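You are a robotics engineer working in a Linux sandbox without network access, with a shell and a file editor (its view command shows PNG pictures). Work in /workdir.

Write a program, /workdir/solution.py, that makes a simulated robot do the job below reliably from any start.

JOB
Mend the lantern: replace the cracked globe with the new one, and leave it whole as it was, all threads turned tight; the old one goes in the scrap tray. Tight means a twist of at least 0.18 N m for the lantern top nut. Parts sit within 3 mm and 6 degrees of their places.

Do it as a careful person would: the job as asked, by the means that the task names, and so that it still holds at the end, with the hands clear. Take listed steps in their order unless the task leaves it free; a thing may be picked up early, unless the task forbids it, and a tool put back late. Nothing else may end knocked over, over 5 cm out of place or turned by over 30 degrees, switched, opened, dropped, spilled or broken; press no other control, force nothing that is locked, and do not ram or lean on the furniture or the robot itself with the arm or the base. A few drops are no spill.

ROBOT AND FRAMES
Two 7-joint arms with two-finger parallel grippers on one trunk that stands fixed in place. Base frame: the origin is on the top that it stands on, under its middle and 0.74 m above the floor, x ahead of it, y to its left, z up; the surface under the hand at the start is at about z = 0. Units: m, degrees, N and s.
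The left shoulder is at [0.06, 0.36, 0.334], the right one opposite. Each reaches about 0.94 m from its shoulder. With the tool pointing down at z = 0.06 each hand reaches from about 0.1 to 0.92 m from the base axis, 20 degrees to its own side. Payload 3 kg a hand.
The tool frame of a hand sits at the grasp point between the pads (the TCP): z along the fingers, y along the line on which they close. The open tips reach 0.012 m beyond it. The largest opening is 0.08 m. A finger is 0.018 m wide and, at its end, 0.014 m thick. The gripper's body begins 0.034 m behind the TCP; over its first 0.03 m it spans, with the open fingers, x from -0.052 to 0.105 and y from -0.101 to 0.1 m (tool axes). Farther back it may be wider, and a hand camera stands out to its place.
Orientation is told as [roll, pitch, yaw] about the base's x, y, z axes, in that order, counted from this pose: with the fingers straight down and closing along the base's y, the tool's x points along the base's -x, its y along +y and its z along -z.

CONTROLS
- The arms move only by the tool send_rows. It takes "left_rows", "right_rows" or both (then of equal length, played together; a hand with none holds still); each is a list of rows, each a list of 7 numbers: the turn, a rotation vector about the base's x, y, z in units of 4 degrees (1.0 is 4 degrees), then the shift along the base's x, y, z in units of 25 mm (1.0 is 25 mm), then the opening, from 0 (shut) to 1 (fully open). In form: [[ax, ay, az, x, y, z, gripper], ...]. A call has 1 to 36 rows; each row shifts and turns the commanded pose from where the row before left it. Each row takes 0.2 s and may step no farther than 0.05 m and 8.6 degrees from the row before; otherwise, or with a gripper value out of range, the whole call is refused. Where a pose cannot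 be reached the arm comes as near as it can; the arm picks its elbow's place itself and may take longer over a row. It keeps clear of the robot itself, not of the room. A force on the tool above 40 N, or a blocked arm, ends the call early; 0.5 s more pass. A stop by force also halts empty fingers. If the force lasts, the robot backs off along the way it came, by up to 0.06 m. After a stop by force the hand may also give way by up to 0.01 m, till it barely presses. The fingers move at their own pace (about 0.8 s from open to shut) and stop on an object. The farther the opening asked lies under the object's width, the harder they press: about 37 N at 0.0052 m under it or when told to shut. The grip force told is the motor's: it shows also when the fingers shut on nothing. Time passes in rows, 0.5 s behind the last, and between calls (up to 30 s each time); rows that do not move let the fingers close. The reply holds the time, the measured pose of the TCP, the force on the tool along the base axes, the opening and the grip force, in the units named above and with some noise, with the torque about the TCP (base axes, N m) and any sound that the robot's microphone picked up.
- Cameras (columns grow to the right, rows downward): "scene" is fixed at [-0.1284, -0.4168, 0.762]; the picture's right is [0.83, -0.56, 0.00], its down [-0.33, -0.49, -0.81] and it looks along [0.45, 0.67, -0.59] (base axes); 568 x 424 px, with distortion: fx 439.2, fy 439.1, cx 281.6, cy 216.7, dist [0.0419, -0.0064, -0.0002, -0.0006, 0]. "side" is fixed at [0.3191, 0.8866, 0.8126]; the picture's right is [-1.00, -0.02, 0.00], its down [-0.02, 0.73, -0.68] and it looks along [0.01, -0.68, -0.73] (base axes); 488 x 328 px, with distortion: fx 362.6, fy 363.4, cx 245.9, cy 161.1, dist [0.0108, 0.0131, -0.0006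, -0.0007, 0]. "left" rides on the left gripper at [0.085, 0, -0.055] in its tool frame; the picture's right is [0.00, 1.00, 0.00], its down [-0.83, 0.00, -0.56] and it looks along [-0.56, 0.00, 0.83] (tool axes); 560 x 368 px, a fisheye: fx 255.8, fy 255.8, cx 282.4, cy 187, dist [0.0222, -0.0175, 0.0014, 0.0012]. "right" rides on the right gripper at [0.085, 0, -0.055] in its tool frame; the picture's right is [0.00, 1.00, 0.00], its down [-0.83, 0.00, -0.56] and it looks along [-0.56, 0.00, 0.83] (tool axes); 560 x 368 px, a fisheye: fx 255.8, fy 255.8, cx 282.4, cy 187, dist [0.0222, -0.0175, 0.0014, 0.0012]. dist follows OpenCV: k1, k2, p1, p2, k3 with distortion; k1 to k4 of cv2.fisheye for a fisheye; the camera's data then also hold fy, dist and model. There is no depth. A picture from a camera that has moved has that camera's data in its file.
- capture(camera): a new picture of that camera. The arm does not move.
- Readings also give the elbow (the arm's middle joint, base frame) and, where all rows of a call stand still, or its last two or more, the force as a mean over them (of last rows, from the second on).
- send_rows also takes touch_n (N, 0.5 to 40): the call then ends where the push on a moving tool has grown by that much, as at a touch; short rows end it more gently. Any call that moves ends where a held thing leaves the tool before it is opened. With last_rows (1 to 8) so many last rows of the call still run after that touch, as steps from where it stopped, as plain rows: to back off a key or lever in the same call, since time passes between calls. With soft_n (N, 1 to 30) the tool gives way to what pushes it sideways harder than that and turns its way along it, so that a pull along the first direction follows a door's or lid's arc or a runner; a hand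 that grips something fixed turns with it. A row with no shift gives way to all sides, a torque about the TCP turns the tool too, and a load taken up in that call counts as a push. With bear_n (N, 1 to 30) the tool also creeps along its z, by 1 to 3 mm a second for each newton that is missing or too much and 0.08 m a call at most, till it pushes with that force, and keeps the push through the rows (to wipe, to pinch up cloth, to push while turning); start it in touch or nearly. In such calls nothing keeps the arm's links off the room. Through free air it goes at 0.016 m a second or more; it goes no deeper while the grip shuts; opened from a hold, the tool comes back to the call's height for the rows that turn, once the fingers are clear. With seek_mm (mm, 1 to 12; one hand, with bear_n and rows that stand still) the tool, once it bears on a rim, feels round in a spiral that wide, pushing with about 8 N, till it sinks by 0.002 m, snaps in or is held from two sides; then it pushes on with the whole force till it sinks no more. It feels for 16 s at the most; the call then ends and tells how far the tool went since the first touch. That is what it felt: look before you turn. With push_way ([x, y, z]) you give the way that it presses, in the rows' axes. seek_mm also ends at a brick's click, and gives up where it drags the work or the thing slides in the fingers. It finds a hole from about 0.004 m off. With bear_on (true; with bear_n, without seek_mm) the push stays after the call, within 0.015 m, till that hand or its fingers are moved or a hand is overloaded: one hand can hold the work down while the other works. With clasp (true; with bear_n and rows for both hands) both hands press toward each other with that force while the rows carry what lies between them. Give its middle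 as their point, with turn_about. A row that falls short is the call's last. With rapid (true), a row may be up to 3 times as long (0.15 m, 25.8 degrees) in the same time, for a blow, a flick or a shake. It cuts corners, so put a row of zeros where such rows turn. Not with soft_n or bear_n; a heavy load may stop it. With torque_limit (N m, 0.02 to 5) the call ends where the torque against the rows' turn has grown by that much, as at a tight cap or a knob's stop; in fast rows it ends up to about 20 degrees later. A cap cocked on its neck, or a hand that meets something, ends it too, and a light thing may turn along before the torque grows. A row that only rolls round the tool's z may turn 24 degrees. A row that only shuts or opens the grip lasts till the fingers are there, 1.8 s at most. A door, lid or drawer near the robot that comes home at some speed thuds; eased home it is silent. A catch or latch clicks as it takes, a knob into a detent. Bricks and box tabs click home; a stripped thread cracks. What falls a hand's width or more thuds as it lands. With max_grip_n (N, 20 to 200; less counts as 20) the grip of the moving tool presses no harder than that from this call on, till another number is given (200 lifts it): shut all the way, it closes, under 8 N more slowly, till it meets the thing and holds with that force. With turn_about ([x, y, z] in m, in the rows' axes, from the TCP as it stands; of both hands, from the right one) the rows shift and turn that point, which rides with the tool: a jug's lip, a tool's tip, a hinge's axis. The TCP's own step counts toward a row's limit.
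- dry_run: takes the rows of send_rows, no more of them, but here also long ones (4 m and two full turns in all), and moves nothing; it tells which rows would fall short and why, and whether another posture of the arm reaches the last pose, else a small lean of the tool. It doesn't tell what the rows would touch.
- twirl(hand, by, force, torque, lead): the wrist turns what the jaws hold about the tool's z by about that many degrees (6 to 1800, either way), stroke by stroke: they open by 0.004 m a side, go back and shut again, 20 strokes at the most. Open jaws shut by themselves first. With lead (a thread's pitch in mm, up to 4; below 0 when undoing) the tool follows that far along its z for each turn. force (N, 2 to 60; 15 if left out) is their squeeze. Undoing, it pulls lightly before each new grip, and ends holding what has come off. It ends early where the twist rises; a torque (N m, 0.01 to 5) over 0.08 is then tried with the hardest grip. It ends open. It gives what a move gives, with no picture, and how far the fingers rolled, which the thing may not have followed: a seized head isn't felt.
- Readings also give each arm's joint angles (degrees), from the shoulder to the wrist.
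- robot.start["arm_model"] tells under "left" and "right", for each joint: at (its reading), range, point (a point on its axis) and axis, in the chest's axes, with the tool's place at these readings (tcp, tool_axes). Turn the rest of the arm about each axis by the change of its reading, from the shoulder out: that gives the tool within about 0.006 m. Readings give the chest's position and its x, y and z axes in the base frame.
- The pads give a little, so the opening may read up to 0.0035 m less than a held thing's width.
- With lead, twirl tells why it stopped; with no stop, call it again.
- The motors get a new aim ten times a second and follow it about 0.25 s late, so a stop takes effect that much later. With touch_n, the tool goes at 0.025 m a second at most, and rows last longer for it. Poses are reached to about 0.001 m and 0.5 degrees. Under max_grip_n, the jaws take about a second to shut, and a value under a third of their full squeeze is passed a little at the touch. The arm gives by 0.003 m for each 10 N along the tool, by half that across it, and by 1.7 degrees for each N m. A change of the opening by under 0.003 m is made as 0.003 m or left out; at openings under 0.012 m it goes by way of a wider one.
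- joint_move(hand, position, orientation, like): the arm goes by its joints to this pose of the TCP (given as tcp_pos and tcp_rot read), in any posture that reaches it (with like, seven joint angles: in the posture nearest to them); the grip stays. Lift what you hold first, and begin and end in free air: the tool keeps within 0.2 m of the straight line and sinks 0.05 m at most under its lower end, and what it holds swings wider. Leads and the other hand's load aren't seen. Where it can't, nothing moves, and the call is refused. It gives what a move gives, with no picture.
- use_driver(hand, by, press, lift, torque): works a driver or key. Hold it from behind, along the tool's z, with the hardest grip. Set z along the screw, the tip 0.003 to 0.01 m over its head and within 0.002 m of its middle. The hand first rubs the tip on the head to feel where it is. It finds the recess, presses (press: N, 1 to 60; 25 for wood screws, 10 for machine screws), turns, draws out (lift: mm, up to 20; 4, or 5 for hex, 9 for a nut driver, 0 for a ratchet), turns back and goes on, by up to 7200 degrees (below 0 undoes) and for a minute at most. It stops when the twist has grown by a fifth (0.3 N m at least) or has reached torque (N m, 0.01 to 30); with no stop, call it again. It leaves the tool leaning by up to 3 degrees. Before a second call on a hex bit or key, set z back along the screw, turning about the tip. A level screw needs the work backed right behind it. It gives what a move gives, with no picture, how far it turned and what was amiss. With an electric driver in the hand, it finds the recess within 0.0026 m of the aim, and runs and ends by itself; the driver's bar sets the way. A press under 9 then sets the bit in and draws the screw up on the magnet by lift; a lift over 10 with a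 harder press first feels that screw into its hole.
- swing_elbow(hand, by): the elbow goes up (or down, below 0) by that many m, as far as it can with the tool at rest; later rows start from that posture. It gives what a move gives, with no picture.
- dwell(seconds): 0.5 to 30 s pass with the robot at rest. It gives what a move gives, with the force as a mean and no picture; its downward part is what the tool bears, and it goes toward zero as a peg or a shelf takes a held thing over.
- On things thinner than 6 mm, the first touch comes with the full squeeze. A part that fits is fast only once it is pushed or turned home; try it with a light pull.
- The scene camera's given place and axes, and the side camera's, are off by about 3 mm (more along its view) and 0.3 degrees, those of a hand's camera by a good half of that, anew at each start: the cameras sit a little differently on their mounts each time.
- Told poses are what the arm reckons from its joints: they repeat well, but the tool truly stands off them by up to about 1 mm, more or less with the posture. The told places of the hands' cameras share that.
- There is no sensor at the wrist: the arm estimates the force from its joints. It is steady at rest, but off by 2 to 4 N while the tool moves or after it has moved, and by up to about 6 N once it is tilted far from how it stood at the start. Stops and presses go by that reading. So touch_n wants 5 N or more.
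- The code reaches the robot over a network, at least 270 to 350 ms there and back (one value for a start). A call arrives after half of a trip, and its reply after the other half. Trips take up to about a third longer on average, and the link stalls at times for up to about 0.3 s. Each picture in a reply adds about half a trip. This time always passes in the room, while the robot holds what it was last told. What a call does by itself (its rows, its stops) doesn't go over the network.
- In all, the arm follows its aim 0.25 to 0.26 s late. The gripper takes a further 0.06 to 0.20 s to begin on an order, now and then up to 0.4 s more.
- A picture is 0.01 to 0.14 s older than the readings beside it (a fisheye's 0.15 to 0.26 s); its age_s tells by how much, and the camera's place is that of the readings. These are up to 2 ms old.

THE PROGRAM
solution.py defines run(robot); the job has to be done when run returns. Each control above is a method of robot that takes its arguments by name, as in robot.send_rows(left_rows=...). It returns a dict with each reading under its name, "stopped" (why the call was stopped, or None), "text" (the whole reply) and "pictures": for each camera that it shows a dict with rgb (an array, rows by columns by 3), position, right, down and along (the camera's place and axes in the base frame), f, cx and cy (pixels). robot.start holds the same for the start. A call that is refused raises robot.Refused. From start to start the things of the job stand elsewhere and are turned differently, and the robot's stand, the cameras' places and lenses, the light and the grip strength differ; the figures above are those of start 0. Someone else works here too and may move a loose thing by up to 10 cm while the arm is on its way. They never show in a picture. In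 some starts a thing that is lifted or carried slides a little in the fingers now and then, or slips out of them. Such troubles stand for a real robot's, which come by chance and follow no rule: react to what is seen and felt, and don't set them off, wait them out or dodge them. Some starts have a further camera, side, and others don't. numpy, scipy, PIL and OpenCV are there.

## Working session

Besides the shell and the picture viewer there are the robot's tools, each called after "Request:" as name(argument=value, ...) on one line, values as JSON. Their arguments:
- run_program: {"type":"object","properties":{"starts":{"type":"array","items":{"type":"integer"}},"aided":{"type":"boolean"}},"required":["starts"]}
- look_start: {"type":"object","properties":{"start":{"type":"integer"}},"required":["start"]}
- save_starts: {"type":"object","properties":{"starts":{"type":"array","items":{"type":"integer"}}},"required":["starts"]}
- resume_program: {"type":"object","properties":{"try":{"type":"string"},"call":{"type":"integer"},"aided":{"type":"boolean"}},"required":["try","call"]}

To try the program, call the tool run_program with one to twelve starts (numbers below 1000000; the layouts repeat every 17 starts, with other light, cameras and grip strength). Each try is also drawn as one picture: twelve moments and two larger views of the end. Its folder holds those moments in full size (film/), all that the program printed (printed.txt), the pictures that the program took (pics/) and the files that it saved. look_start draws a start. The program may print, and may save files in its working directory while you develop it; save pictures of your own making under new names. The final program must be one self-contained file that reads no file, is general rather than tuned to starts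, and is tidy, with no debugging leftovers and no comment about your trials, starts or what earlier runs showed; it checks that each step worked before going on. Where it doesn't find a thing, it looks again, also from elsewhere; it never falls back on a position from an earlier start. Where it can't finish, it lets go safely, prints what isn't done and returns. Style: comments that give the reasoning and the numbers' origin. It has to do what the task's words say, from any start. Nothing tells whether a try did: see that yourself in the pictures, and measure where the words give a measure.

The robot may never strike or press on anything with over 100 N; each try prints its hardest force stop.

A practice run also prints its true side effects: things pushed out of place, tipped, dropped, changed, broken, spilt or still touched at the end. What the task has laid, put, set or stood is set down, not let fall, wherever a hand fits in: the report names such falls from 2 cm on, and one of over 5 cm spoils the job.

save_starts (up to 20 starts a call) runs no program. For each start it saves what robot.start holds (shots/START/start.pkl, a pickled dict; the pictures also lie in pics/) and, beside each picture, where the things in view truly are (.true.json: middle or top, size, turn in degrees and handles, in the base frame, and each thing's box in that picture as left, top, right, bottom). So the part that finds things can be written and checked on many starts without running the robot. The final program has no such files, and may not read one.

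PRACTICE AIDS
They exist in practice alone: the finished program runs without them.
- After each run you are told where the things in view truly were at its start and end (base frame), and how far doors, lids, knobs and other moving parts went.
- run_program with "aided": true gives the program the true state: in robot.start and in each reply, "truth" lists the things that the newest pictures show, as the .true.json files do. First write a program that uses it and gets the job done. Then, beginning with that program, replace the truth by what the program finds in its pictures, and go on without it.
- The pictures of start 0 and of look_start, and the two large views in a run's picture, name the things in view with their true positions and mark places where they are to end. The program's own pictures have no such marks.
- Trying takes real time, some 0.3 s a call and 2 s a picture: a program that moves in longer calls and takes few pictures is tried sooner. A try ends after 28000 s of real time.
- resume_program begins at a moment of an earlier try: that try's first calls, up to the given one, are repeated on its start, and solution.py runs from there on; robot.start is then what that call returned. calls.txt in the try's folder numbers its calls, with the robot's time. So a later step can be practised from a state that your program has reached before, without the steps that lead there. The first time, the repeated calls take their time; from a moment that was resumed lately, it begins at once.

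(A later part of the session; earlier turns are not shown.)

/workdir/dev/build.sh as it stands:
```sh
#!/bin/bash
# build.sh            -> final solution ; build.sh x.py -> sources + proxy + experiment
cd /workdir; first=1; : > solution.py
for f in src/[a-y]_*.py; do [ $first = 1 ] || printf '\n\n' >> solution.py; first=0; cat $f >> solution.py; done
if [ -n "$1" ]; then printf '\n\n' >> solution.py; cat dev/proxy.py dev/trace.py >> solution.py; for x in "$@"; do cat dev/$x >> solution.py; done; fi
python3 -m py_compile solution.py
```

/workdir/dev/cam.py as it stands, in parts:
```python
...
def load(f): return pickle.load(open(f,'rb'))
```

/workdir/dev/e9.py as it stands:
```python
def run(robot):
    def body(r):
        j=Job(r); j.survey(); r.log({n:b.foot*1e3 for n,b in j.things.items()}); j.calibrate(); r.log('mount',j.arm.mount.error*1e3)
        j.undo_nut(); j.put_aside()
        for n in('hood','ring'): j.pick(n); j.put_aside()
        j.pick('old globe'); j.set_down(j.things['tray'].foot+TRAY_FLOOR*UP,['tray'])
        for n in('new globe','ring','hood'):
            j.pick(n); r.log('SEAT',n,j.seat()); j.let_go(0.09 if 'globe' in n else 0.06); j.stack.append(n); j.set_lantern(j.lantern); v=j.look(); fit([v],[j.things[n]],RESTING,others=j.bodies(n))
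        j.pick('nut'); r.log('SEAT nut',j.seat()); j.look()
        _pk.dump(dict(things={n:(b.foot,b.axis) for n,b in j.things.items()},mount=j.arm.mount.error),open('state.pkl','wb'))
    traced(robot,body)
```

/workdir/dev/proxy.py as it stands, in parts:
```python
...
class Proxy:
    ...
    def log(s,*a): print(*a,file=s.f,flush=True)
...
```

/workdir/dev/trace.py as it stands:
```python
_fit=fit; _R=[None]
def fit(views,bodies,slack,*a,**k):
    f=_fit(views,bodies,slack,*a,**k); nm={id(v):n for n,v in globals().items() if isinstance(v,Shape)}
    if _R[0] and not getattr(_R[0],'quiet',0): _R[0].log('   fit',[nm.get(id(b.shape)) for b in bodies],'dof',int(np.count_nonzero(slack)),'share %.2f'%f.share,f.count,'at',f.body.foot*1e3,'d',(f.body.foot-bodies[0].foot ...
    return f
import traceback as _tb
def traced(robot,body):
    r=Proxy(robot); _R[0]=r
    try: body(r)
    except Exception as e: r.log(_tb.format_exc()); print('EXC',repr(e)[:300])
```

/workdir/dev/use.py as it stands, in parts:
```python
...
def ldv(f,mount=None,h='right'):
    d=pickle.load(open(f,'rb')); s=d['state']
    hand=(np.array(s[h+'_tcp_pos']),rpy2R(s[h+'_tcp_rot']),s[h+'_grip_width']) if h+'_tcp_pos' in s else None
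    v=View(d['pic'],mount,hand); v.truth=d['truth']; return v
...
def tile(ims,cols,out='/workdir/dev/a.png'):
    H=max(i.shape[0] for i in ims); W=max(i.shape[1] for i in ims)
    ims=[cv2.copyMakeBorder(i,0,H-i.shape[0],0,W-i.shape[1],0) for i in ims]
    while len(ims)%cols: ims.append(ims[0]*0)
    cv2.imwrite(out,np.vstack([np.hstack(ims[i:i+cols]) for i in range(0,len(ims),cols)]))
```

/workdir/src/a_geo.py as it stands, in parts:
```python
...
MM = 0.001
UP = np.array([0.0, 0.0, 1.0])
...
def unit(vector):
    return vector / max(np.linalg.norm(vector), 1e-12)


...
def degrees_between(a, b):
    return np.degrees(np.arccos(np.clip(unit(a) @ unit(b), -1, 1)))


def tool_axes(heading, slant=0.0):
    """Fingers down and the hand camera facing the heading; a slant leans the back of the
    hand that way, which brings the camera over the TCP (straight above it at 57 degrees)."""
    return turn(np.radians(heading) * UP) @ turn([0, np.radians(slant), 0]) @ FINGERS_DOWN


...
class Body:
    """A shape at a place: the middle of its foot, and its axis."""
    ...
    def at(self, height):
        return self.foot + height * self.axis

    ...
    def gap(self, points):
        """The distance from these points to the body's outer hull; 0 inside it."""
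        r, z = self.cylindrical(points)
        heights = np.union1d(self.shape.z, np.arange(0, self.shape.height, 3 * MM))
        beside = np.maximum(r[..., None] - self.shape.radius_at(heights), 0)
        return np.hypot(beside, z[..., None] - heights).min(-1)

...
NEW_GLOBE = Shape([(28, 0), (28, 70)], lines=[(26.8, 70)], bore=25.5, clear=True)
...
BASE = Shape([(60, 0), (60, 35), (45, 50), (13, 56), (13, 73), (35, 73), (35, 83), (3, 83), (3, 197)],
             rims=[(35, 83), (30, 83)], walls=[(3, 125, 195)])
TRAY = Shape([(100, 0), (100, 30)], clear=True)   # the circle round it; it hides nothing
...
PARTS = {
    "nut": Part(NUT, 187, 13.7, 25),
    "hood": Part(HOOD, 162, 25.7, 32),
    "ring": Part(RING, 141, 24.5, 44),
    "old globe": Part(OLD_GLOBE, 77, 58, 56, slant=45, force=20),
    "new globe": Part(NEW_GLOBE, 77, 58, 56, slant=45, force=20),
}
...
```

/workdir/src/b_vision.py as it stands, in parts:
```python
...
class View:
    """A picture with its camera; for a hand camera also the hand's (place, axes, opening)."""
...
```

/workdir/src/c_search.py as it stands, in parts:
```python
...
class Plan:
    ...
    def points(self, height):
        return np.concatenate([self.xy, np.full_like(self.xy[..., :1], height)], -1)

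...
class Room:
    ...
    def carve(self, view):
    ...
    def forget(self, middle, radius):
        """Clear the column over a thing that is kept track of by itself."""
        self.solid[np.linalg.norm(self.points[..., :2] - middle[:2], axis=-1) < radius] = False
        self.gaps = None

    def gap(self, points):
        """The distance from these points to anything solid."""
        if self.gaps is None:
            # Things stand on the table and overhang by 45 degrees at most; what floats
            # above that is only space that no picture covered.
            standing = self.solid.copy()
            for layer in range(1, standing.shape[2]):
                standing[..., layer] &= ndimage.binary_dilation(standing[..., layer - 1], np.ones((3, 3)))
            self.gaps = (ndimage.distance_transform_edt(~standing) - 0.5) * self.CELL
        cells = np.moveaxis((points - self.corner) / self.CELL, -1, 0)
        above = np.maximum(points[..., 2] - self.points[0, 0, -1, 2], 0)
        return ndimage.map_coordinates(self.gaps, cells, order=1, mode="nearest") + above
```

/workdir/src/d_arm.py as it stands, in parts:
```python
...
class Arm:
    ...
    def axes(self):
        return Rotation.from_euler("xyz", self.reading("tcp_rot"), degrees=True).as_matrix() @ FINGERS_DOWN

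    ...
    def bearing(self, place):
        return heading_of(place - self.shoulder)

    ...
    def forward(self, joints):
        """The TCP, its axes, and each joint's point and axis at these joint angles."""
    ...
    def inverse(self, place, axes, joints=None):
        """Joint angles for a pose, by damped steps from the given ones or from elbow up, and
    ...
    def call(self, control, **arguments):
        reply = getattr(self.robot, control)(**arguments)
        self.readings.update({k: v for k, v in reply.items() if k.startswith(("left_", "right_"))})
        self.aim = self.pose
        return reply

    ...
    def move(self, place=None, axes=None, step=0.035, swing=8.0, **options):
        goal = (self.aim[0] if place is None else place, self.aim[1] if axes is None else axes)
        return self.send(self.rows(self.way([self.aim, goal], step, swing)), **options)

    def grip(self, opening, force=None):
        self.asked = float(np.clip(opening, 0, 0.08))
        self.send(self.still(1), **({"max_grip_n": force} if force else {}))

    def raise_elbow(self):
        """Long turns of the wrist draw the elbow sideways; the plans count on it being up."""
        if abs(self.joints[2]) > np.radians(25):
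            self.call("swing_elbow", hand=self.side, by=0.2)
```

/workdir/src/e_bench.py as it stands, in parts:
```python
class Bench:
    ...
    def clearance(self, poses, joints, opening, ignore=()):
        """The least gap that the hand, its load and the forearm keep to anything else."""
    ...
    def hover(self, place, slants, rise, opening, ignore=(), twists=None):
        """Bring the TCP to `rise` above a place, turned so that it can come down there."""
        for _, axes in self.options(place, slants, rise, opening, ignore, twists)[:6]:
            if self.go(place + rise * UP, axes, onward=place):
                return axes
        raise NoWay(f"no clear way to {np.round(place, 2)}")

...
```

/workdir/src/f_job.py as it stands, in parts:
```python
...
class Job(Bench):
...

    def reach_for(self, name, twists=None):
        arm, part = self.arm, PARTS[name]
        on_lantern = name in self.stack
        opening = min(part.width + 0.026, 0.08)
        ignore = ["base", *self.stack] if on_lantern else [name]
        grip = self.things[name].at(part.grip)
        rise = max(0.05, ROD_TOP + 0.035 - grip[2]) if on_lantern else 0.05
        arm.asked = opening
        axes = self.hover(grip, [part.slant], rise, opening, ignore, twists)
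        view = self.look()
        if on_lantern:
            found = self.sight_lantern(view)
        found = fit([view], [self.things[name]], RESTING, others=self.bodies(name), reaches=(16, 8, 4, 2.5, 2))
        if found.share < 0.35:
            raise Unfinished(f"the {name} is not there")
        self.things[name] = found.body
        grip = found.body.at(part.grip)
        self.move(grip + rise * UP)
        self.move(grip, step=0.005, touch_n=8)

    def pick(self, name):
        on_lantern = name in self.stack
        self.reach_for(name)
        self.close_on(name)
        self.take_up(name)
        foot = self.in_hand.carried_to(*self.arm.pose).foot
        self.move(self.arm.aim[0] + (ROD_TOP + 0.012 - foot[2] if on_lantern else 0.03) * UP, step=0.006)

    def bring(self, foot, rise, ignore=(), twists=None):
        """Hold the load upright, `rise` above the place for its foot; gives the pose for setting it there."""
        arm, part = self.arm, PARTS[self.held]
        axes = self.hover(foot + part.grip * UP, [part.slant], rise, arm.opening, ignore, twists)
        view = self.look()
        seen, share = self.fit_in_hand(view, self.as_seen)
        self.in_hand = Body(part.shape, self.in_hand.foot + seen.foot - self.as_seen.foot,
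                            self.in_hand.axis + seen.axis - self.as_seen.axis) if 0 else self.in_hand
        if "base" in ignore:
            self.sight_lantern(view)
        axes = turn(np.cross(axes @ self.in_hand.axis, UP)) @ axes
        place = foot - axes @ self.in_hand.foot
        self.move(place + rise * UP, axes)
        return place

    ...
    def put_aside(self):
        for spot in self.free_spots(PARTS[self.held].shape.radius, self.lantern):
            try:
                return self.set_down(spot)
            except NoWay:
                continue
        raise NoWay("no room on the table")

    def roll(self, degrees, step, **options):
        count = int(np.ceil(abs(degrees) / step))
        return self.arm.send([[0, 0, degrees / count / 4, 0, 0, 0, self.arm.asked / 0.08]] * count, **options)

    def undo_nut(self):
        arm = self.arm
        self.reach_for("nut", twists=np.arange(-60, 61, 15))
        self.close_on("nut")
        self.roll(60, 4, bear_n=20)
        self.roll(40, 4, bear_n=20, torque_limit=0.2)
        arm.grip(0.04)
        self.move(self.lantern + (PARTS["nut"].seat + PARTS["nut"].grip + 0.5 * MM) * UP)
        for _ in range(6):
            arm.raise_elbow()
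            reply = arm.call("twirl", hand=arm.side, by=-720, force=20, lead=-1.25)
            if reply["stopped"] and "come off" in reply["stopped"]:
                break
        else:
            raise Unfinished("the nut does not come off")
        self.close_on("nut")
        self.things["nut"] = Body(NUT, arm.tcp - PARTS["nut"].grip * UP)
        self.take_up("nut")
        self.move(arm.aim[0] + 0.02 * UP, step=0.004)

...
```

```bash
cd /workdir; grep -v ' dry \|capture' runs/010_start0/log.txt | awk '$1>=79 && $1<=100' | cut -c1-330
cat >> dev/use.py <<'E'
class FakeRobot:
    def __init__(s,start): s.start=start
def replay(run,start,upto=10**9,side='right'):
    """A Job with the room carved from a run's pictures."""
    st=pickle.load(open(f'/workdir/shots/{start%17}/start.pkl','rb')); j=Job(FakeRobot(st))
    for p in st['pictures'].values():
        if p.get('model')!='fisheye': j.room.carve(View(p))
    for f in sorted(glob.glob(f'/workdir/runs/{run}/v*.pkl')):
        if int(f[-8:-4])>upto: break
        d=pickle.load(open(f,'rb')); s=d['state']; h=min(('left','right'),key=lambda h:np.linalg.norm(np.array(s[h+'_tcp_pos'])-d['pic']['position']))
        j.room.carve(ldv(f,None,h)); j.arm.readings.update(s)
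    j.arm.aim=j.arm.pose
    for n,k,sh in(('base','gas lantern base',BASE),('new globe','new globe',NEW_GLOBE),('tray','scrap tray',TRAY)):
        t=d['truth'][k]; j.things[n]=Body(sh,np.array(t['centre'])*[1,1,0]); j.room.forget(j.things[n].foot,sh.radius+0.025)
    return j
def show_room(j):
    j.room.gap(np.zeros((1,3))); H=((j.room.gaps<0)*j.room.points[...,2]).max(2)
    return cv2.resize(cv2.applyColorMap((H/0.28*255).astype(np.uint8)[::-1,::-1],cv2.COLORMAP_JET),None,fx=5,fy=5,interpolation=0)
E
cat > dev/t3.py <<'E'
from use import *
j=replay('010_start0',0); tile([show_room(replay('010_start0',0,30)),show_room(j)],2)
p=j.things['new globe'].at(.058); a=j.arm
for tw in a.mid_twist+np.arange(-165,166,15):
    R=tool_axes(a.bearing(p)+tw,45); P=[(p+s*.05*UP,R) for s in(0,1)]
    q,m=a.inverse(*P[0]); print(tw,'margin %.0f'%m,np.degrees(q).round(),'gap %.0f %.0f'%(1e3*j.clearance(P,[],.08,['new globe']),1e3*j.clearance(P,[q],.08,['new globe'])))
E
cd dev; python3 t3.py
```

```text
79 t89.4 send_rows r 11 {'touch_n': 8} [0.328, 0.1853, 0.2014] [0.1, 0.2, 123.8] F [0.2, 0.3, 0.1] Mz 0.04 w 0.0512 0.1 q [51, 20, 13, 113, -6, 48, -56] 
80 t90.8 send_rows r 1 {'max_grip_n': 200} [0.3285, 0.1859, 0.2014] [0.2, 0.2, 123.8] F [2.3, 1.9, 0.1] Mz 0.13 w 0.0248 37.3 q [51, 20, 13, 113, -6, 48, -56] 
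81 t94.7 send_rows r 15 {'bear_n': 20} [0.3287, 0.1873, 0.1996] [-0.2, 0.1, -176.0] F [-0.6, -2.4, 18.9] Mz 0.36 w 0.024 36.7 q [42, 21, 23, 113, -11, 48, -113] 
82 t95.9 send_rows r 10 {'bear_n': 20, 'torque_limit': 0.2} [0.3287, 0.1873, 0.1996] [-0.2, 0.1, -174.1] F [-0.3, 1.1, 0.2] Mz 0.26 w 0.024 37.3 q [42, 21, 24, 113, -11, 48, -115] stopped in row 2 (right hand): the torque grew by the amount asked; the commanded pose is now the measured one
83 t97.3 send_rows r 1  [0.3287, 0.1872, 0.1995] [-0.2, 0.0, -174.1] F [-0.8, 1.5, -0.4] Mz 0.17 w 0.04 0.0 q [42, 21, 24, 113, -11, 48, -115] 
84 t98.4 send_rows r 1  [0.3291, 0.185, 0.2014] [-0.2, 0.1, -174.1] F [-0.6, 2.6, 0.0] Mz 0.22 w 0.04 0.1 q [41, 20, 24, 114, -11, 48, -115] 
85 t160.6 twirl r 0 {'by': -720, 'force': 20, 'lead': -1.25} [0.3276, 0.1867, 0.2033] [-0.6, 0.2, -173.8] F [0.3, -0.1, -0.1] Mz -0.07 w 0.0384 0.1 q [28, 23, 38, 113, -19, 49, -110] fingers rolled: -720.0 | strokes: 6
86 t162.0 swing_elbow r 0 {'by': 0.2} [0.3277, 0.1867, 0.2036] [-0.6, 0.2, -173.8] F [-0.9, 0.1, 0.1] Mz 0.14 w 0.0384 0.0 q [39, 21, 26, 113, -12, 48, -114] right hand out of reach, approached as far as the arm can: row 1
87 t224.0 twirl r 0 {'by': -720, 'force': 20, 'lead': -1.25} [0.3272, 0.1868, 0.2057] [-0.8, 0.5, -172.9] F [-0.3, 1.2, -0.7] Mz 0.31 w 0.0384 0.0 q [27, 23, 39, 113, -19, 49, -110] fingers rolled: -720.0 | strokes: 6
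88 t225.4 swing_elbow r 0 {'by': 0.2} [0.3273, 0.1868, 0.2058] [-0.8, 0.4, -172.9] F [0.2, 1.6, 0.0] Mz 0.16 w 0.0384 0.1 q [39, 20, 26, 114, -12, 48, -115] right hand out of reach, approached as far as the arm can: row 1
89 t284.0 twirl r 0 {'by': -720, 'force': 20, 'lead': -1.25} [0.3284, 0.1869, 0.2121] [-1.8, 0.5, -172.7] F [0.2, 0.7, -2.1] Mz 0.07 w 0.0244 17.0 q [26, 22, 40, 114, -18, 48, -112] fingers rolled: -720.0 | strokes: 6 | stopped: it has come off its thread and is still held
90 t285.0 send_rows r 1 {'max_grip_n': 200} [0.3284, 0.1869, 0.2119] [-1.8, 0.5, -172.7] F [0.2, 0.8, -2.0] Mz 0.06 w 0.024 36.4 q [26, 22, 40, 114, -18, 48, -112] 
92 t287.4 send_rows r 5  [0.3273, 0.1869, 0.2325] [-1.7, 0.5, -172.7] F [0.5, 0.4, -2.5] Mz 0.09 w 0.024 36.5 q [26, 20, 41, 113, -16, 50, -113] 
94 t289.1 send_rows r 2  [0.328, 0.1866, 0.2826] [-1.7, 0.5, -172.7] F [1.0, -1.1, -1.9] Mz -0.04 w 0.024 36.7 q [24, 16, 43, 110, -12, 56, -115] 
95 t290.2 swing_elbow r 0 {'by': 0.2} [0.3279, 0.1867, 0.2823] [-1.8, 0.5, -172.7] F [0.8, -1.1, -1.8] Mz -0.05 w 0.024 36.0 q [24, 16, 43, 110, -12, 56, -115] right hand out of reach, approached as far as the arm can: row 1
97 t292.4 send_rows r 5  [0.4677, 0.1055, 0.282] [-0.1, 0.2, -161.1] F [1.1, 1.2, -0.8] Mz 0.12 w 0.024 36.4 q [13, 18, 39, 106, -14, 60, -141] 
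98 t294.1 swing_elbow r 0 {'by': 0.2} [0.4675, 0.1054, 0.2818] [0.0, 0.2, -161.2] F [1.9, 0.5, -0.8] Mz 0.22 w 0.024 36.3 q [39, 15, 10, 107, -3, 58, -148] right hand out of reach, approached as far as the arm can: row 1
100 t296.7 send_rows r 7  [0.4681, 0.1059, 0.0438] [0.1, 0.1, -161.1] F [0.5, 0.3, 1.1] Mz 0.19 w 0.024 36.0 q [41, 38, 8, 110, -9, 32, -144] 
-120.0 margin 49 [ 43.  33.  26. 125.  75.  29.  39.] gap -8 -8
-105.0 margin 53 [ 48.  34.  18. 121.  61.  41.  41.] gap -32 -32
-90.0 margin 59 [ 52.  36.  12. 115.  49.  52.  40.] gap -16 -16
-75.0 margin 60 [ 56.  39.   8. 108.  39.  63.  36.] gap -41 -41
-60.0 margin 56 [ 60.  43.   5. 100.  31.  72.  31.] gap -31 -31
-45.0 margin 53 [63. 46.  3. 92. 23. 81. 25.] gap -2 -13
-30.0 margin 50 [68. 49.  1. 86. 16. 87. 17.] gap -1 -1
-15.0 margin 47 [71. 52.  1. 81.  8. 92.  9.] gap -9 -9
0.0 margin 47 [75. 52.  0. 79. -0. 93.  0.] gap -9 -9
15.0 margin 47 [78. 52. -1. 81. -8. 92. -9.] gap -4 -10
30.0 margin 50 [ 82.  49.  -1.  85. -16.  87. -17.] gap -42 -42
45.0 margin 53 [ 86.  46.  -3.  92. -23.  81. -25.] gap -76 -76
60.0 margin 56 [ 89.  43.  -5. 100. -31.  72. -31.] gap -81 -81
75.0 margin 60 [ 93.  39.  -8. 108. -39.  63. -36.] gap -61 -61
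90.0 margin 59 [ 97.  36. -12. 115. -49.  52. -40.] gap -60 -60
105.0 margin 53 [101.  34. -18. 121. -61.  41. -41.] gap -46 -46
120.0 margin 49 [107.  33. -26. 125. -75.  29. -39.] gap -50 -50
135.0 margin 45 [119.  38. -42. 126. -95.  13. -29.] gap -41 -41
150.0 margin 3 [142.  69. -67. 136. -37. -30. -74.] gap -10 -23
165.0 margin -1 [ 118.   48.  -40.  141.   -3.  -33. -137.] gap 22 3
180.0 margin -1 [  75.   39.   -0.  141.    0.  -33. -180.] gap 17 9
195.0 margin -1 [  39.   44.   30.  140.   -6.  -33. -209.] gap 8 5
210.0 margin 0 [  28.   47.   33.  138.  -29.  -28. -209.] gap -8 -8
```

View /workdir/dev/a.png

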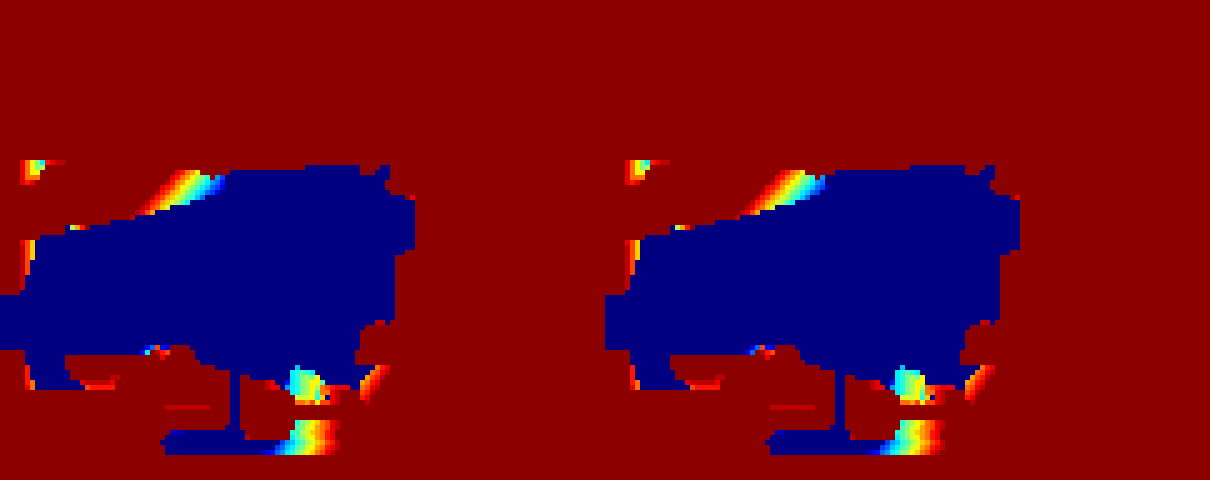

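```bash
cd /workdir; python3 - <<'E'
s=open('src/c_search.py').read()
a=s.index('            # Things stand on the table and overhang'); b=s.index('            self.gaps = (ndimage')
s=s[:a]+'''            # Things stand on the table and overhang their foot by 45 degrees and 50 mm at
            # most (a plant's leaves); what floats beyond is only space that no picture covered.
            standing = self.solid & ndimage.binary_dilation(self.solid[..., 0], iterations=4)[..., None]
            for layer in range(1, standing.shape[2]):
                standing[..., layer] &= ndimage.binary_dilation(standing[..., layer - 1], np.ones((3, 3)))
'''+s[b:]
open('src/c_search.py','w').write(s)

s=open('src/d_arm.py').read()
a=s.index('    def raise_elbow')
s=s[:a]+'''    def raise_elbow(self):
        """Moves draw the elbow sideways, little by little; the plans count on it being up."""
        _, _, pivots, _ = self.forward(self.joints)
        sideways = unit(np.cross(pivots[5] - self.shoulder, UP))
        if abs((pivots[3] - self.shoulder) @ sideways) > 0.05:
            self.call("swing_elbow", hand=self.side, by=0.2)
'''
open('src/d_arm.py','w').write(s)

s=open('src/f_job.py').read()
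s=s.replace('''    def reach_for(self, name, twists=None):''','''    def reach_for(self, name, twists=None, slants=None):''')
s=s.replace('''axes = self.hover(grip, [part.slant], rise, opening, ignore, twists)''','''axes = self.hover(grip, slants or [part.slant], rise, opening, ignore, twists)
        self.slant = round(degrees_between(-axes[:, 2], UP)) * np.sign(axes[2, 0])''')
s=s.replace('''    def pick(self, name):
        on_lantern = name in self.stack
        self.reach_for(name)''','''    def pick(self, name, slants=None):
        on_lantern = name in self.stack
        self.reach_for(name, slants=slants)''')
s=s.replace('''axes = self.hover(foot + part.grip * UP, [part.slant], rise''','''axes = self.hover(foot + part.grip * UP, [self.slant], rise''')
s=s.replace('''        self.roll(40, 4, bear_n=20, torque_limit=0.2)
        arm.grip(0.04)
        self.move(self.lantern + (PARTS["nut"].seat + PARTS["nut"].grip + 0.5 * MM) * UP)
        for _ in range(6):
            arm.raise_elbow()
''','''        arm.grip(0.04)
        self.move(arm.aim[0] + 0.02 * UP)
        self.move(self.lantern + (PARTS["nut"].seat + PARTS["nut"].grip + 0.5 * MM) * UP, step=0.005)
        for _ in range(6):
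''')
s+='''
    def pick_new_globe(self):
        try:
            self.pick("new globe")
        except NoWay:
            self.pick("new globe", [0, 15, 30, -15])
            self.put_aside()
            self.pick("new globe")
'''
open('src/f_job.py','w').write(s)
s=open('dev/trace.py').read()
s=s.replace("if _R[0] and not getattr(_R[0],'quiet',0)","if _R[0]")
open('dev/trace.py','w').write(s)
s=open('dev/e9.py').read()
s=s.replace("j.pick(n); r.log('SEAT'","(j.pick(n) if n!='new globe' else j.pick_new_globe()); r.log('SEAT'")
open('dev/e9.py','w').write(s)
E
dev/build.sh e9.py
```

```text
(no output)
```

Request:
run_program(starts=[0,2,7], aided=true)

```text
start 0: the program ran to its end; ended at 298 s after 84 calls; force stops 0; side effects: lamp nut is still touched; picture: runs/011_start0/film.png
truly, at the start (base frame, m): gas lantern base middle [0.329, 0.187, 0.099], turned -11.0 degrees; new globe middle [0.209, 0.178, 0.035], turned -62.0 degrees; lantern hood middle [0.329, 0.187, 0.174], turned -11.0 degrees; lantern top nut middle [0.329, 0.187, 0.193], turned -11.0 degrees; cracked globe middle [0.329, 0.187, 0.112], turned -11.0 degrees; scrap tray top [0.27, -0.06, 0.004], turned -90.0 degrees; leaflet middle [0.567, 0.426, 0.133], turned -78.0 degrees
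truly, at the end (base frame, m): gas lantern base middle [0.328, 0.187, 0.099], turned -11.0 degrees; new globe middle [0.209, 0.178, 0.035], turned -62.0 degrees; lantern hood middle [0.328, 0.187, 0.175], turned -11.0 degrees; lantern top nut middle [0.328, 0.187, 0.225], turned -39.0 degrees; cracked globe middle [0.328, 0.187, 0.112], turned -11.0 degrees; scrap tray top [0.27, -0.06, 0.004], turned -90.0 degrees; scrap tray middle [0.27, -0.06, 0.015], turned -90.0 degrees; leaflet middle [0.567, 0.426, 0.133], turned -78.0 degrees
EXC NoWay('no room on the table')

start 2: the program ran to its end; ended at 359 s after 131 calls; force stops 0; side effects: lamp vent is still touched; picture: runs/011_start2/film.png
truly, at the start (base frame, m): gas lantern base middle [0.207, 0.118, 0.099], turned -153.0 degrees; new globe middle [0.336, 0.104, 0.035], turned -125.0 degrees; lantern hood middle [0.207, 0.118, 0.174], turned -153.0 degrees; lantern top nut middle [0.207, 0.118, 0.193], turned -153.0 degrees; cracked globe middle [0.207, 0.118, 0.112], turned -153.0 degrees; scrap tray top [0.336, -0.091, 0.004], turned -63.0 degrees; leaflet middle [0.596, 0.244, 0.133], turned -94.0 degrees
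truly, at the end (base frame, m): gas lantern base middle [0.208, 0.119, 0.099], turned -152.0 degrees; new globe middle [0.336, 0.104, 0.035], turned -125.0 degrees; vent ring middle [0.207, 0.12, 0.219], turned -151.0 degrees; lantern hood middle [0.306, 0.278, 0.013], turned -156.0 degrees; lantern top nut middle [0.146, -0.002, 0.007], turned 103.0 degrees; cracked globe middle [0.208, 0.12, 0.112], turned -151.0 degrees; scrap tray top [0.336, -0.091, 0.004], turned -63.0 degrees; scrap tray middle [0.336, -0.091, 0.015], turned -63.0 degrees; leaflet middle [0.596, 0.244, 0.133], turned -94.0 degrees
EXC NoWay('no room on the table')

start 7: the program ran to its end; ended at 536 s after 270 calls; force stops 0; side effects: lamp nut is still touched; picture: runs/011_start7/film.png
truly, at the start (base frame, m): gas lantern base middle [0.3, 0.071, 0.099], turned -43.0 degrees; new globe middle [0.272, 0.202, 0.035], turned -60.0 degrees; vent ring middle [0.3, 0.071, 0.152], turned -43.0 degrees; lantern hood middle [0.3, 0.071, 0.174], turned -43.0 degrees; lantern top nut middle [0.3, 0.071, 0.193], turned -43.0 degrees; cracked globe middle [0.3, 0.071, 0.112], turned -43.0 degrees; scrap tray top [0.27, -0.16, 0.004], turned -90.0 degrees; leaflet middle [0.529, 0.247, 0.133], turned -89.0 degrees
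truly, at the end (base frame, m): gas lantern base middle [0.303, 0.071, 0.099], turned -39.0 degrees; new globe middle [0.304, 0.071, 0.112], turned -69.0 degrees; vent ring middle [0.303, 0.072, 0.152], turned -87.0 degrees; lantern hood middle [0.303, 0.072, 0.175], turned -40.0 degrees; lantern top nut middle [0.301, 0.071, 0.203], turned -29.0 degrees; cracked globe middle [0.269, -0.162, 0.039], turned -87.0 degrees; scrap tray top [0.27, -0.16, 0.004], turned -90.0 degrees; leaflet middle [0.529, 0.247, 0.133], turned -89.0 degrees; scrap tray middle [0.27, -0.16, 0.015], turned -90.0 degrees
```

```bash
cd /workdir; grep -v ' dry ' runs/011_start7/log.txt | awk '/fit|SEAT|mount|touch_n|bear|twirl/' | cut -c1-190; echo; grep -v 'capture' runs/011_start0/log.txt | tail -22 | cut -c1-200
```

```text
   fit ['HOOD', 'NUT'] dof 3 share 0.73 1749 at [300.47  70.95 161.95] d [-2.03  0.95 -0.05] tilt [0. 0.] sd [0.03 0.02 0.12]
mount [ 1.86 -0.06  3.29 -0.32 -2.14  3.1 ]
   fit ['BASE', 'RING', 'HOOD', 'NUT'] dof 2 share 0.66 313 at [300.58  70.58   0.  ] d [ 0.11 -0.37  0.  ] tilt [0. 0.] sd [0.06 0.06 0.  ]
   fit ['NUT'] dof 2 share 0.55 99 at [300.52  70.76 187.  ] d [ 0.05 -0.19  0.  ] tilt [0. 0.] sd [0.13 0.12 0.  ]
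72 t78.6 send_rows r 10 {'touch_n': 8} [0.3003, 0.0714, 0.2011] [0.1, -0.2, 121.1] F [0.9, -0.9, 2.3] Mz -0.01 w 0.051 0.0 q [21, 3, 40, 137, -2, 40, -59] 
74 t83.8 send_rows r 15 {'bear_n': 20} [0.3006, 0.0716, 0.2002] [-0.1, 0.2, -179.2] F [-7.8, -6.1, 20.9] Mz -0.11 w 0.0242 41.0 q [18, 3, 42, 138, -3, 40, -118] 
78 t149.2 twirl r 0 {'by': -720, 'force': 20, 'lead': -1.25} [0.3023, 0.0712, 0.2025] [0.1, -0.4, -179.1] F [1.7, -0.2, -0.4] Mz 0.02 w 0.0385 0.1 q [24, 3, 37, 137, -2, 41, -119] fingers ro
79 t209.8 twirl r 0 {'by': -720, 'force': 20, 'lead': -1.25} [0.3025, 0.0713, 0.2044] [0.7, -0.5, -178.8] F [0.6, -0.2, -0.2] Mz 0.01 w 0.0385 0.1 q [26, 3, 35, 136, -2, 42, -119] fingers ro
80 t269.6 twirl r 0 {'by': -720, 'force': 20, 'lead': -1.25} [0.3031, 0.0714, 0.2116] [1.6, -0.4, -179.2] F [-1.7, -1.0, -1.5] Mz -0.07 w 0.0244 20.3 q [26, 2, 34, 136, -2, 44, -118] fingers
   fit ['NUT'] dof 2 share 0.76 83 at [302.17  71.26 197.7 ] d [-0.93 -0.14  0.  ] tilt [0. 0.] sd [0.09 0.09 0.  ]
   fit ['NUT'] dof 6 share 0.89 84 at [301.15  71.18 197.17] d [-1.02 -0.07 -0.53] tilt [3.12 0.22] sd [0.36 0.09 0.25]
   fit ['NUT'] dof 6 share 0.90 83 at [158.39  12.62  28.8 ] d [-0.67  0.24 -0.76] tilt [ 2.89 -2.12] sd [0.4  0.09 0.27]
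92 t285.3 send_rows r 18 {'touch_n': 6} [0.1613, 0.0106, 0.0135] [1.6, -0.5, 165.0] F [-0.2, -1.3, 2.0] Mz 0.01 w 0.0242 40.4 q [52, 23, 14, 153, -36, 9, -64] stopped in row 18 (right hand):
   fit ['BASE', 'RING', 'HOOD'] dof 2 share 0.66 270 at [303.63  71.07   0.  ] d [3.16 0.12 0.  ] tilt [0. 0.] sd [0.07 0.06 0.  ]
   fit ['HOOD'] dof 2 share 0.79 197 at [303.64  71.08 162.  ] d [3.16 0.13 0.  ] tilt [0. 0.] sd [0.07 0.07 0.  ]
104 t300.4 send_rows r 10 {'touch_n': 8} [0.3037, 0.0718, 0.1876] [0.1, 0.0, 150.7] F [-1.0, -1.9, 1.1] Mz 0.06 w 0.0583 0.1 q [40, 4, 20, 138, -2, 39, -88] 
   fit ['HOOD'] dof 2 share 0.74 134 at [304.65  71.64 162.  ] d [1.01 0.57 0.  ] tilt [0. 0.] sd [0.06 0.06 0.  ]
   fit ['HOOD'] dof 6 share 0.78 134 at [304.42  71.75 161.84] d [-0.23  0.1  -0.16] tilt [0.31 0.02] sd [0.09 0.06 0.1 ]
   fit ['HOOD'] dof 6 share 0.78 141 at [ 501.16 -107.17   29.36] d [-0.38  2.06 -0.68] tilt [-0.03 -0.9 ] sd [0.1  0.07 0.1 ]
116 t319.0 send_rows r 18 {'touch_n': 6} [0.5003, -0.108, 0.0258] [-0.2, 0.1, 119.7] F [-0.6, -1.9, 0.8] Mz 0.03 w 0.0308 40.4 q [27, 28, 2, 134, -4, 18, -87] stopped in row 18 (right hand):
   fit ['BASE', 'RING'] dof 2 share 0.66 320 at [303.53  71.52   0.  ] d [3.06 0.57 0.  ] tilt [0. 0.] sd [0.06 0.05 0.  ]
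   fit ['RING'] dof 2 share 0.79 204 at [303.56  71.52 141.  ] d [3.09 0.57 0.  ] tilt [0. 0.] sd [0.06 0.06 0.  ]
127 t334.3 send_rows r 14 {'touch_n': 8} [0.3035, 0.0715, 0.1643] [0.1, -0.1, 150.8] F [-0.4, 0.0, 1.3] Mz 0.0 w 0.0697 0.2 q [39, 7, 21, 138, -4, 35, -87] 
   fit ['RING'] dof 2 share 0.90 185 at [303.53  72.   141.  ] d [-0.03  0.47  0.  ] tilt [0. 0.] sd [0.04 0.05 0.  ]
   fit ['RING'] dof 6 share 0.92 185 at [303.67  71.91 141.36] d [ 0.14 -0.09  0.36] tilt [ 0.26 -0.09] sd [0.13 0.06 0.11]
   fit ['RING'] dof 6 share 0.86 194 at [401.39 -28.19  30.37] d [ 0.37  0.99 -0.39] tilt [0.02 0.08] sd [0.14 0.06 0.11]
152 t362.7 send_rows r 18 {'touch_n': 6} [0.4006, -0.0286, 0.0235] [0.2, -0.2, 89.1] F [-0.3, -0.5, -0.1] Mz 0.11 w 0.0425 40.8 q [35, 26, 7, 140, -11, 15, -37] stopped in row 18 (right hand
   fit ['BASE'] dof 2 share 0.75 53 at [303.61  72.01   0.  ] d [3.14 1.06 0.  ] tilt [0. 0.] sd [0.14 0.17 0.  ]
   fit ['OLD_GLOBE'] dof 2 share 0.58 69 at [303.49  69.6   77.  ] d [ 3.01 -1.35  0.  ] tilt [0. 0.] sd [0.15 0.15 0.  ]
163 t379.1 send_rows r 20 {'touch_n': 8} [0.3033, 0.0696, 0.1343] [-0.2, 45.0, 105.9] F [2.2, 1.5, -1.8] Mz -0.14 w 0.0801 0.1 q [48, 31, 24, 109, -34, 86, -16] 
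   fit ['OLD_GLOBE'] dof 2 share 0.88 84 at [303.51  71.98  77.  ] d [0.03 2.38 0.  ] tilt [0. 0.] sd [0.04 0.06 0.  ]
   fit ['OLD_GLOBE'] dof 6 share 0.88 84 at [303.87  70.55  77.08] d [ 0.36 -1.43  0.08] tilt [-0.32  1.27] sd [0.46 0.19 0.33]
   fit ['OLD_GLOBE'] dof 6 share 0.99 83 at [ 271.01 -161.1    33.76] d [ 0.19  0.76 -0.52] tilt [0.8  1.04] sd [0.41 0.19 0.31]
175 t399.7 send_rows r 18 {'touch_n': 6} [0.2681, -0.1637, 0.0616] [0.0, 45.0, 58.0] F [2.7, -1.0, 1.1] Mz -0.08 w 0.0552 19.9 q [34, 18, 12, 145, -12, 63, 0] stopped in row 17 (right hand):
   fit ['NEW_GLOBE'] dof 2 share 1.00 84 at [273.48 201.96   0.  ] d [0.98 1.96 0.  ] tilt [0. 0.] sd [0.09 0.08 0.  ]
186 t415.7 send_rows r 11 {'touch_n': 8} [0.2736, 0.2018, 0.0583] [-0.1, 45.1, 84.4] F [2.1, 0.3, -2.2] Mz 0.01 w 0.0801 0.0 q [48, 71, 45, 61, -43, 110, 6] 
   fit ['NEW_GLOBE'] dof 2 share 0.59 88 at [274.47 201.59   0.  ] d [ 0.98 -0.36  0.  ] tilt [0. 0.] sd [0.07 0.06 0.  ]
   fit ['NEW_GLOBE'] dof 6 share 0.91 90 at [274.22 200.55   0.91] d [-0.25 -1.05  0.91] tilt [0.14 0.99] sd [0.44 0.19 0.3 ]
   fit ['NEW_GLOBE'] dof 6 share 0.92 89 at [301.62  71.98 219.48] d [ 0.56  2.27 -0.02] tilt [ 0.02 -1.  ] sd [0.56 0.23 0.44]
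   fit ['BASE'] dof 2 share 0.47 129 at [300.36  73.06   0.  ] d [-0.12  2.11  0.  ] tilt [0. 0.] sd [0.18 0.2  0.  ]
199 t437.8 send_rows r 36 {'touch_n': 6} [0.2994, 0.0711, 0.2058] [0.0, 45.1, 75.9] F [2.2, -0.4, -2.0] Mz 0.0 w 0.055 20.0 q [54, 28, 12, 100, -12, 98, -6] 
200 t445.4 send_rows r 36 {'touch_n': 6} [0.3001, 0.0718, 0.143] [0.0, 45.1, 75.9] F [2.9, 0.7, -1.4] Mz -0.1 w 0.055 20.4 q [56, 33, 10, 101, -12, 92, -5] stopped in row 34 (right hand): th
SEAT new globe (array([0.3 , 0.07, 0.14]), np.float64(0.0073999999988702825))
   fit ['NEW_GLOBE'] dof 2 share 0.29 65 at [302.53  69.69  77.  ] d [ 2.06 -1.26  0.  ] tilt [0. 0.] sd [0.22 0.22 0.  ]
   fit ['RING'] dof 2 share 0.77 227 at [401.2  -28.74   0.  ] d [0.73 0.31 0.  ] tilt [0. 0.] sd [0.05 0.06 0.  ]
211 t459.8 send_rows r 10 {'touch_n': 8} [0.4004, -0.0291, 0.025] [0.2, 0.0, 89.2] F [-0.4, -0.6, 1.0] Mz 0.15 w 0.07 0.1 q [42, 26, 2, 140, -2, 15, -43] 
   fit ['RING'] dof 2 share 0.93 194 at [401.44 -27.91   0.  ] d [0.24 0.83 0.  ] tilt [0. 0.] sd [0.05 0.04 0.  ]
   fit ['RING'] dof 6 share 0.93 194 at [401.41 -28.15   0.3 ] d [-0.04 -0.23  0.3 ] tilt [ 0.05 -0.05] sd [0.12 0.05 0.1 ]
   fit ['RING'] dof 6 share 0.95 196 at [300.86  72.18 218.27] d [-0.04 -0.18 -0.43] tilt [ 0.05 -0.1 ] sd [0.12 0.05 0.1 ]
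   fit ['BASE'] dof 2 share 0.69 185 at [303.45  72.59   0.  ] d [2.97 1.64 0.  ] tilt [0. 0.] sd [0.09 0.11 0.  ]
223 t475.7 send_rows r 36 {'touch_n': 6} [0.3009, 0.0699, 0.2208] [-0.2, -0.1, 105.7] F [1.7, -0.6, 0.1] Mz -0.07 w 0.0425 40.9 q [47, 0, 14, 137, 0, 43, -45] stopped in row 15 (right hand):
SEAT ring (array([0.3 , 0.07, 0.17]), np.float64(0.05470000000090858))
   fit ['RING'] dof 2 share 0.82 174 at [303.38  70.82 141.  ] d [ 2.9  -0.13  0.  ] tilt [0. 0.] sd [0.08 0.09 0.  ]
   fit ['HOOD'] dof 2 share 0.76 200 at [ 500.52 -107.46    0.  ] d [0.04 1.59 0.  ] tilt [0. 0.] sd [0.06 0.08 0.  ]
234 t490.0 send_rows r 11 {'touch_n': 8} [0.4999, -0.1071, 0.0261] [0.3, 0.0, 74.5] F [0.7, -0.9, 2.2] Mz 0.05 w 0.0583 0.0 q [31, 28, -1, 134, 2, 18, -46] 
   fit ['HOOD'] dof 2 share 0.63 141 at [ 500.69 -106.73    0.  ] d [0.17 0.73 0.  ] tilt [0. 0.] sd [0.06 0.05 0.  ]
   fit ['HOOD'] dof 6 share 0.74 139 at [ 501.2  -106.07   -1.17] d [ 0.51  0.66 -1.17] tilt [-0.58 -0.69] sd [0.1  0.07 0.09]
   fit ['HOOD'] dof 6 share 0.75 141 at [301.24  70.54 218.03] d [ 0.46 -2.18  0.89] tilt [-0.4 -0.5] sd [0.09 0.07 0.09]
   fit ['BASE', 'RING'] dof 2 share 0.59 211 at [303.49  70.53   0.  ] d [ 3.02 -0.42  0.  ] tilt [0. 0.] sd [0.08 0.09 0.  ]
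246 t506.1 send_rows r 32 {'touch_n': 6} [0.3007, 0.0709, 0.222] [0.3, 0.1, 105.9] F [0.2, -0.6, 3.4] Mz 0.01 w 0.0299 41.0 q [45, 0, 16, 136, 0, 44, -45] stopped in row 14 (right hand): the
SEAT hood (array([0.3 , 0.07, 0.19]), np.float64(0.03380000001817837))
   fit ['HOOD'] dof 2 share 0.88 179 at [304.18  71.1  162.  ] d [3.7  0.15 0.  ] tilt [0. 0.] sd [0.08 0.08 0.  ]
   fit ['NUT'] dof 2 share 0.80 99 at [161.24  11.63   0.  ] d [0.76 0.68 0.  ] tilt [0. 0.] sd [0.08 0.08 0.  ]
257 t520.0 send_rows r 11 {'touch_n': 8} [0.1611, 0.0112, 0.0137] [0.2, -0.1, 149.8] F [0.8, -1.9, 2.5] Mz 0.13 w 0.0508 0.1 q [64, 22, 5, 154, -23, 5, -58] 
   fit ['NUT'] dof 2 share 0.80 88 at [161.02  11.77   0.  ] d [-0.21  0.14  0.  ] tilt [0. 0.] sd [0.08 0.09 0.  ]
   fit ['NUT'] dof 6 share 0.92 88 at [159.75  12.57  -0.94] d [-1.27  0.8  -0.94] tilt [ 2.28 -1.33] sd [0.35 0.08 0.25]
   fit ['NUT'] dof 6 share 0.84 87 at [298.54  73.39 216.12] d [-0.74  1.05 -0.84] tilt [ 1.85 -1.93] sd [0.41 0.1  0.29]
   fit ['BASE', 'RING', 'HOOD'] dof 2 share 0.67 276 at [304.3   71.23   0.  ] d [3.82 0.28 0.  ] tilt [0. 0.] sd [0.07 0.07 0.  ]
269 t535.4 send_rows r 19 {'touch_n': 6} [0.3013, 0.0712, 0.2108] [0.1, -0.2, 135.9] F [1.3, -0.5, 0.7] Mz -0.02 w 0.0251 41.1 q [44, 1, 16, 137, 0, 42, -75] stopped in row 15 (right hand): 
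SEAT nut (array([0.3 , 0.07, 0.2 ]), np.float64(0.009200000000286535))

75 t87.6 send_rows r 1  [0.3294, 0.1868, 0.1996] [-0.3, 0.1, -176.2] F [-0.1, -0.6, -0.7] Mz 0.19 w 0.04 0.1 q [42, 21, 23, 113, -10, 48, -113] 
76 t88.6 send_rows r 1  [0.3284, 0.1842, 0.2078] [0.1, -0.2, -176.2] F [0.1, 0.4, -0.9] Mz 0.16 w 0.04 0.1 q [42, 20, 23, 113, -10, 49, -114] 
77 t89.8 send_rows r 2  [0.3287, 0.1858, 0.2025] [0.0, -0.1, -176.2] F [0.0, 1.6, -1.4] Mz 0.14 w 0.04 0.0 q [42, 20, 23, 113, -10, 49, -113] 
78 t152.0 twirl r 0 {'by': -720, 'force': 20, 'lead': -1.25} [0.3278, 0.1868, 0.2047] [-0.2, -0.3, -175.8] F [0.4, -1.2, -0.2] Mz 0.15 w 0.0384 0.1 q [29, 23, 38, 113, -18, 50, -108] fingers rolled: -
79 t213.8 twirl r 0 {'by': -720, 'force': 20, 'lead': -1.25} [0.3281, 0.187, 0.2069] [0.0, -1.1, -175.3] F [0.9, 0.6, -0.3] Mz 0.11 w 0.0384 0.0 q [24, 25, 43, 112, -21, 52, -107] fingers rolled: -720
80 t275.0 twirl r 0 {'by': -720, 'force': 20, 'lead': -1.25} [0.3276, 0.1869, 0.2092] [0.9, -1.1, -174.7] F [0.1, -0.1, 0.1] Mz 0.23 w 0.0384 0.1 q [22, 26, 45, 111, -22, 54, -107] fingers rolled: -72
81 t294.3 twirl r 0 {'by': -720, 'force': 20, 'lead': -1.25} [0.3276, 0.187, 0.215] [-1.0, -0.7, -74.4] F [0.8, -0.2, -0.8] Mz 0.13 w 0.0244 17.9 q [8, 36, 63, 110, -36, 59, -198] fingers rolled: -280
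82 t295.4 send_rows r 1 {'max_grip_n': 200} [0.3276, 0.187, 0.2148] [-1.0, -0.7, -74.4] F [0.8, -0.2, -0.8] Mz 0.12 w 0.024 36.4 q [8, 36, 63, 110, -36, 59, -198] 
   fit ['NUT'] dof 2 share 0.39 96 at [327.64 191.23 201.1 ] d [0.04 4.23 0.  ] tilt [0. 0.] sd [0.1 0.1 0. ]
   fit ['NUT'] dof 6 share 0.81 86 at [328.16 184.28 196.46] d [ 0.52 -6.95 -4.64] tilt [-0.72  3.31] sd [0.38 0.09 0.29]
84 t297.8 send_rows r 5  [0.3282, 0.187, 0.2351] [-1.0, -0.6, -74.5] F [-0.4, 1.2, -0.4] Mz 0.05 w 0.024 36.1 q [7, 34, 64, 109, -35, 61, -199] 
Traceback (most recent call last):
  File "solution.py", line 1059, in traced
    try: body(r)
         ~~~~^^^
  File "solution.py", line 1064, in body
    j.undo_nut(); j.put_aside()
                  ~~~~~~~~~~~^^
  File "solution.py", line 983, in put_aside
    raise NoWay("no room on the table")
<run_path>.NoWay: no room on the table
```

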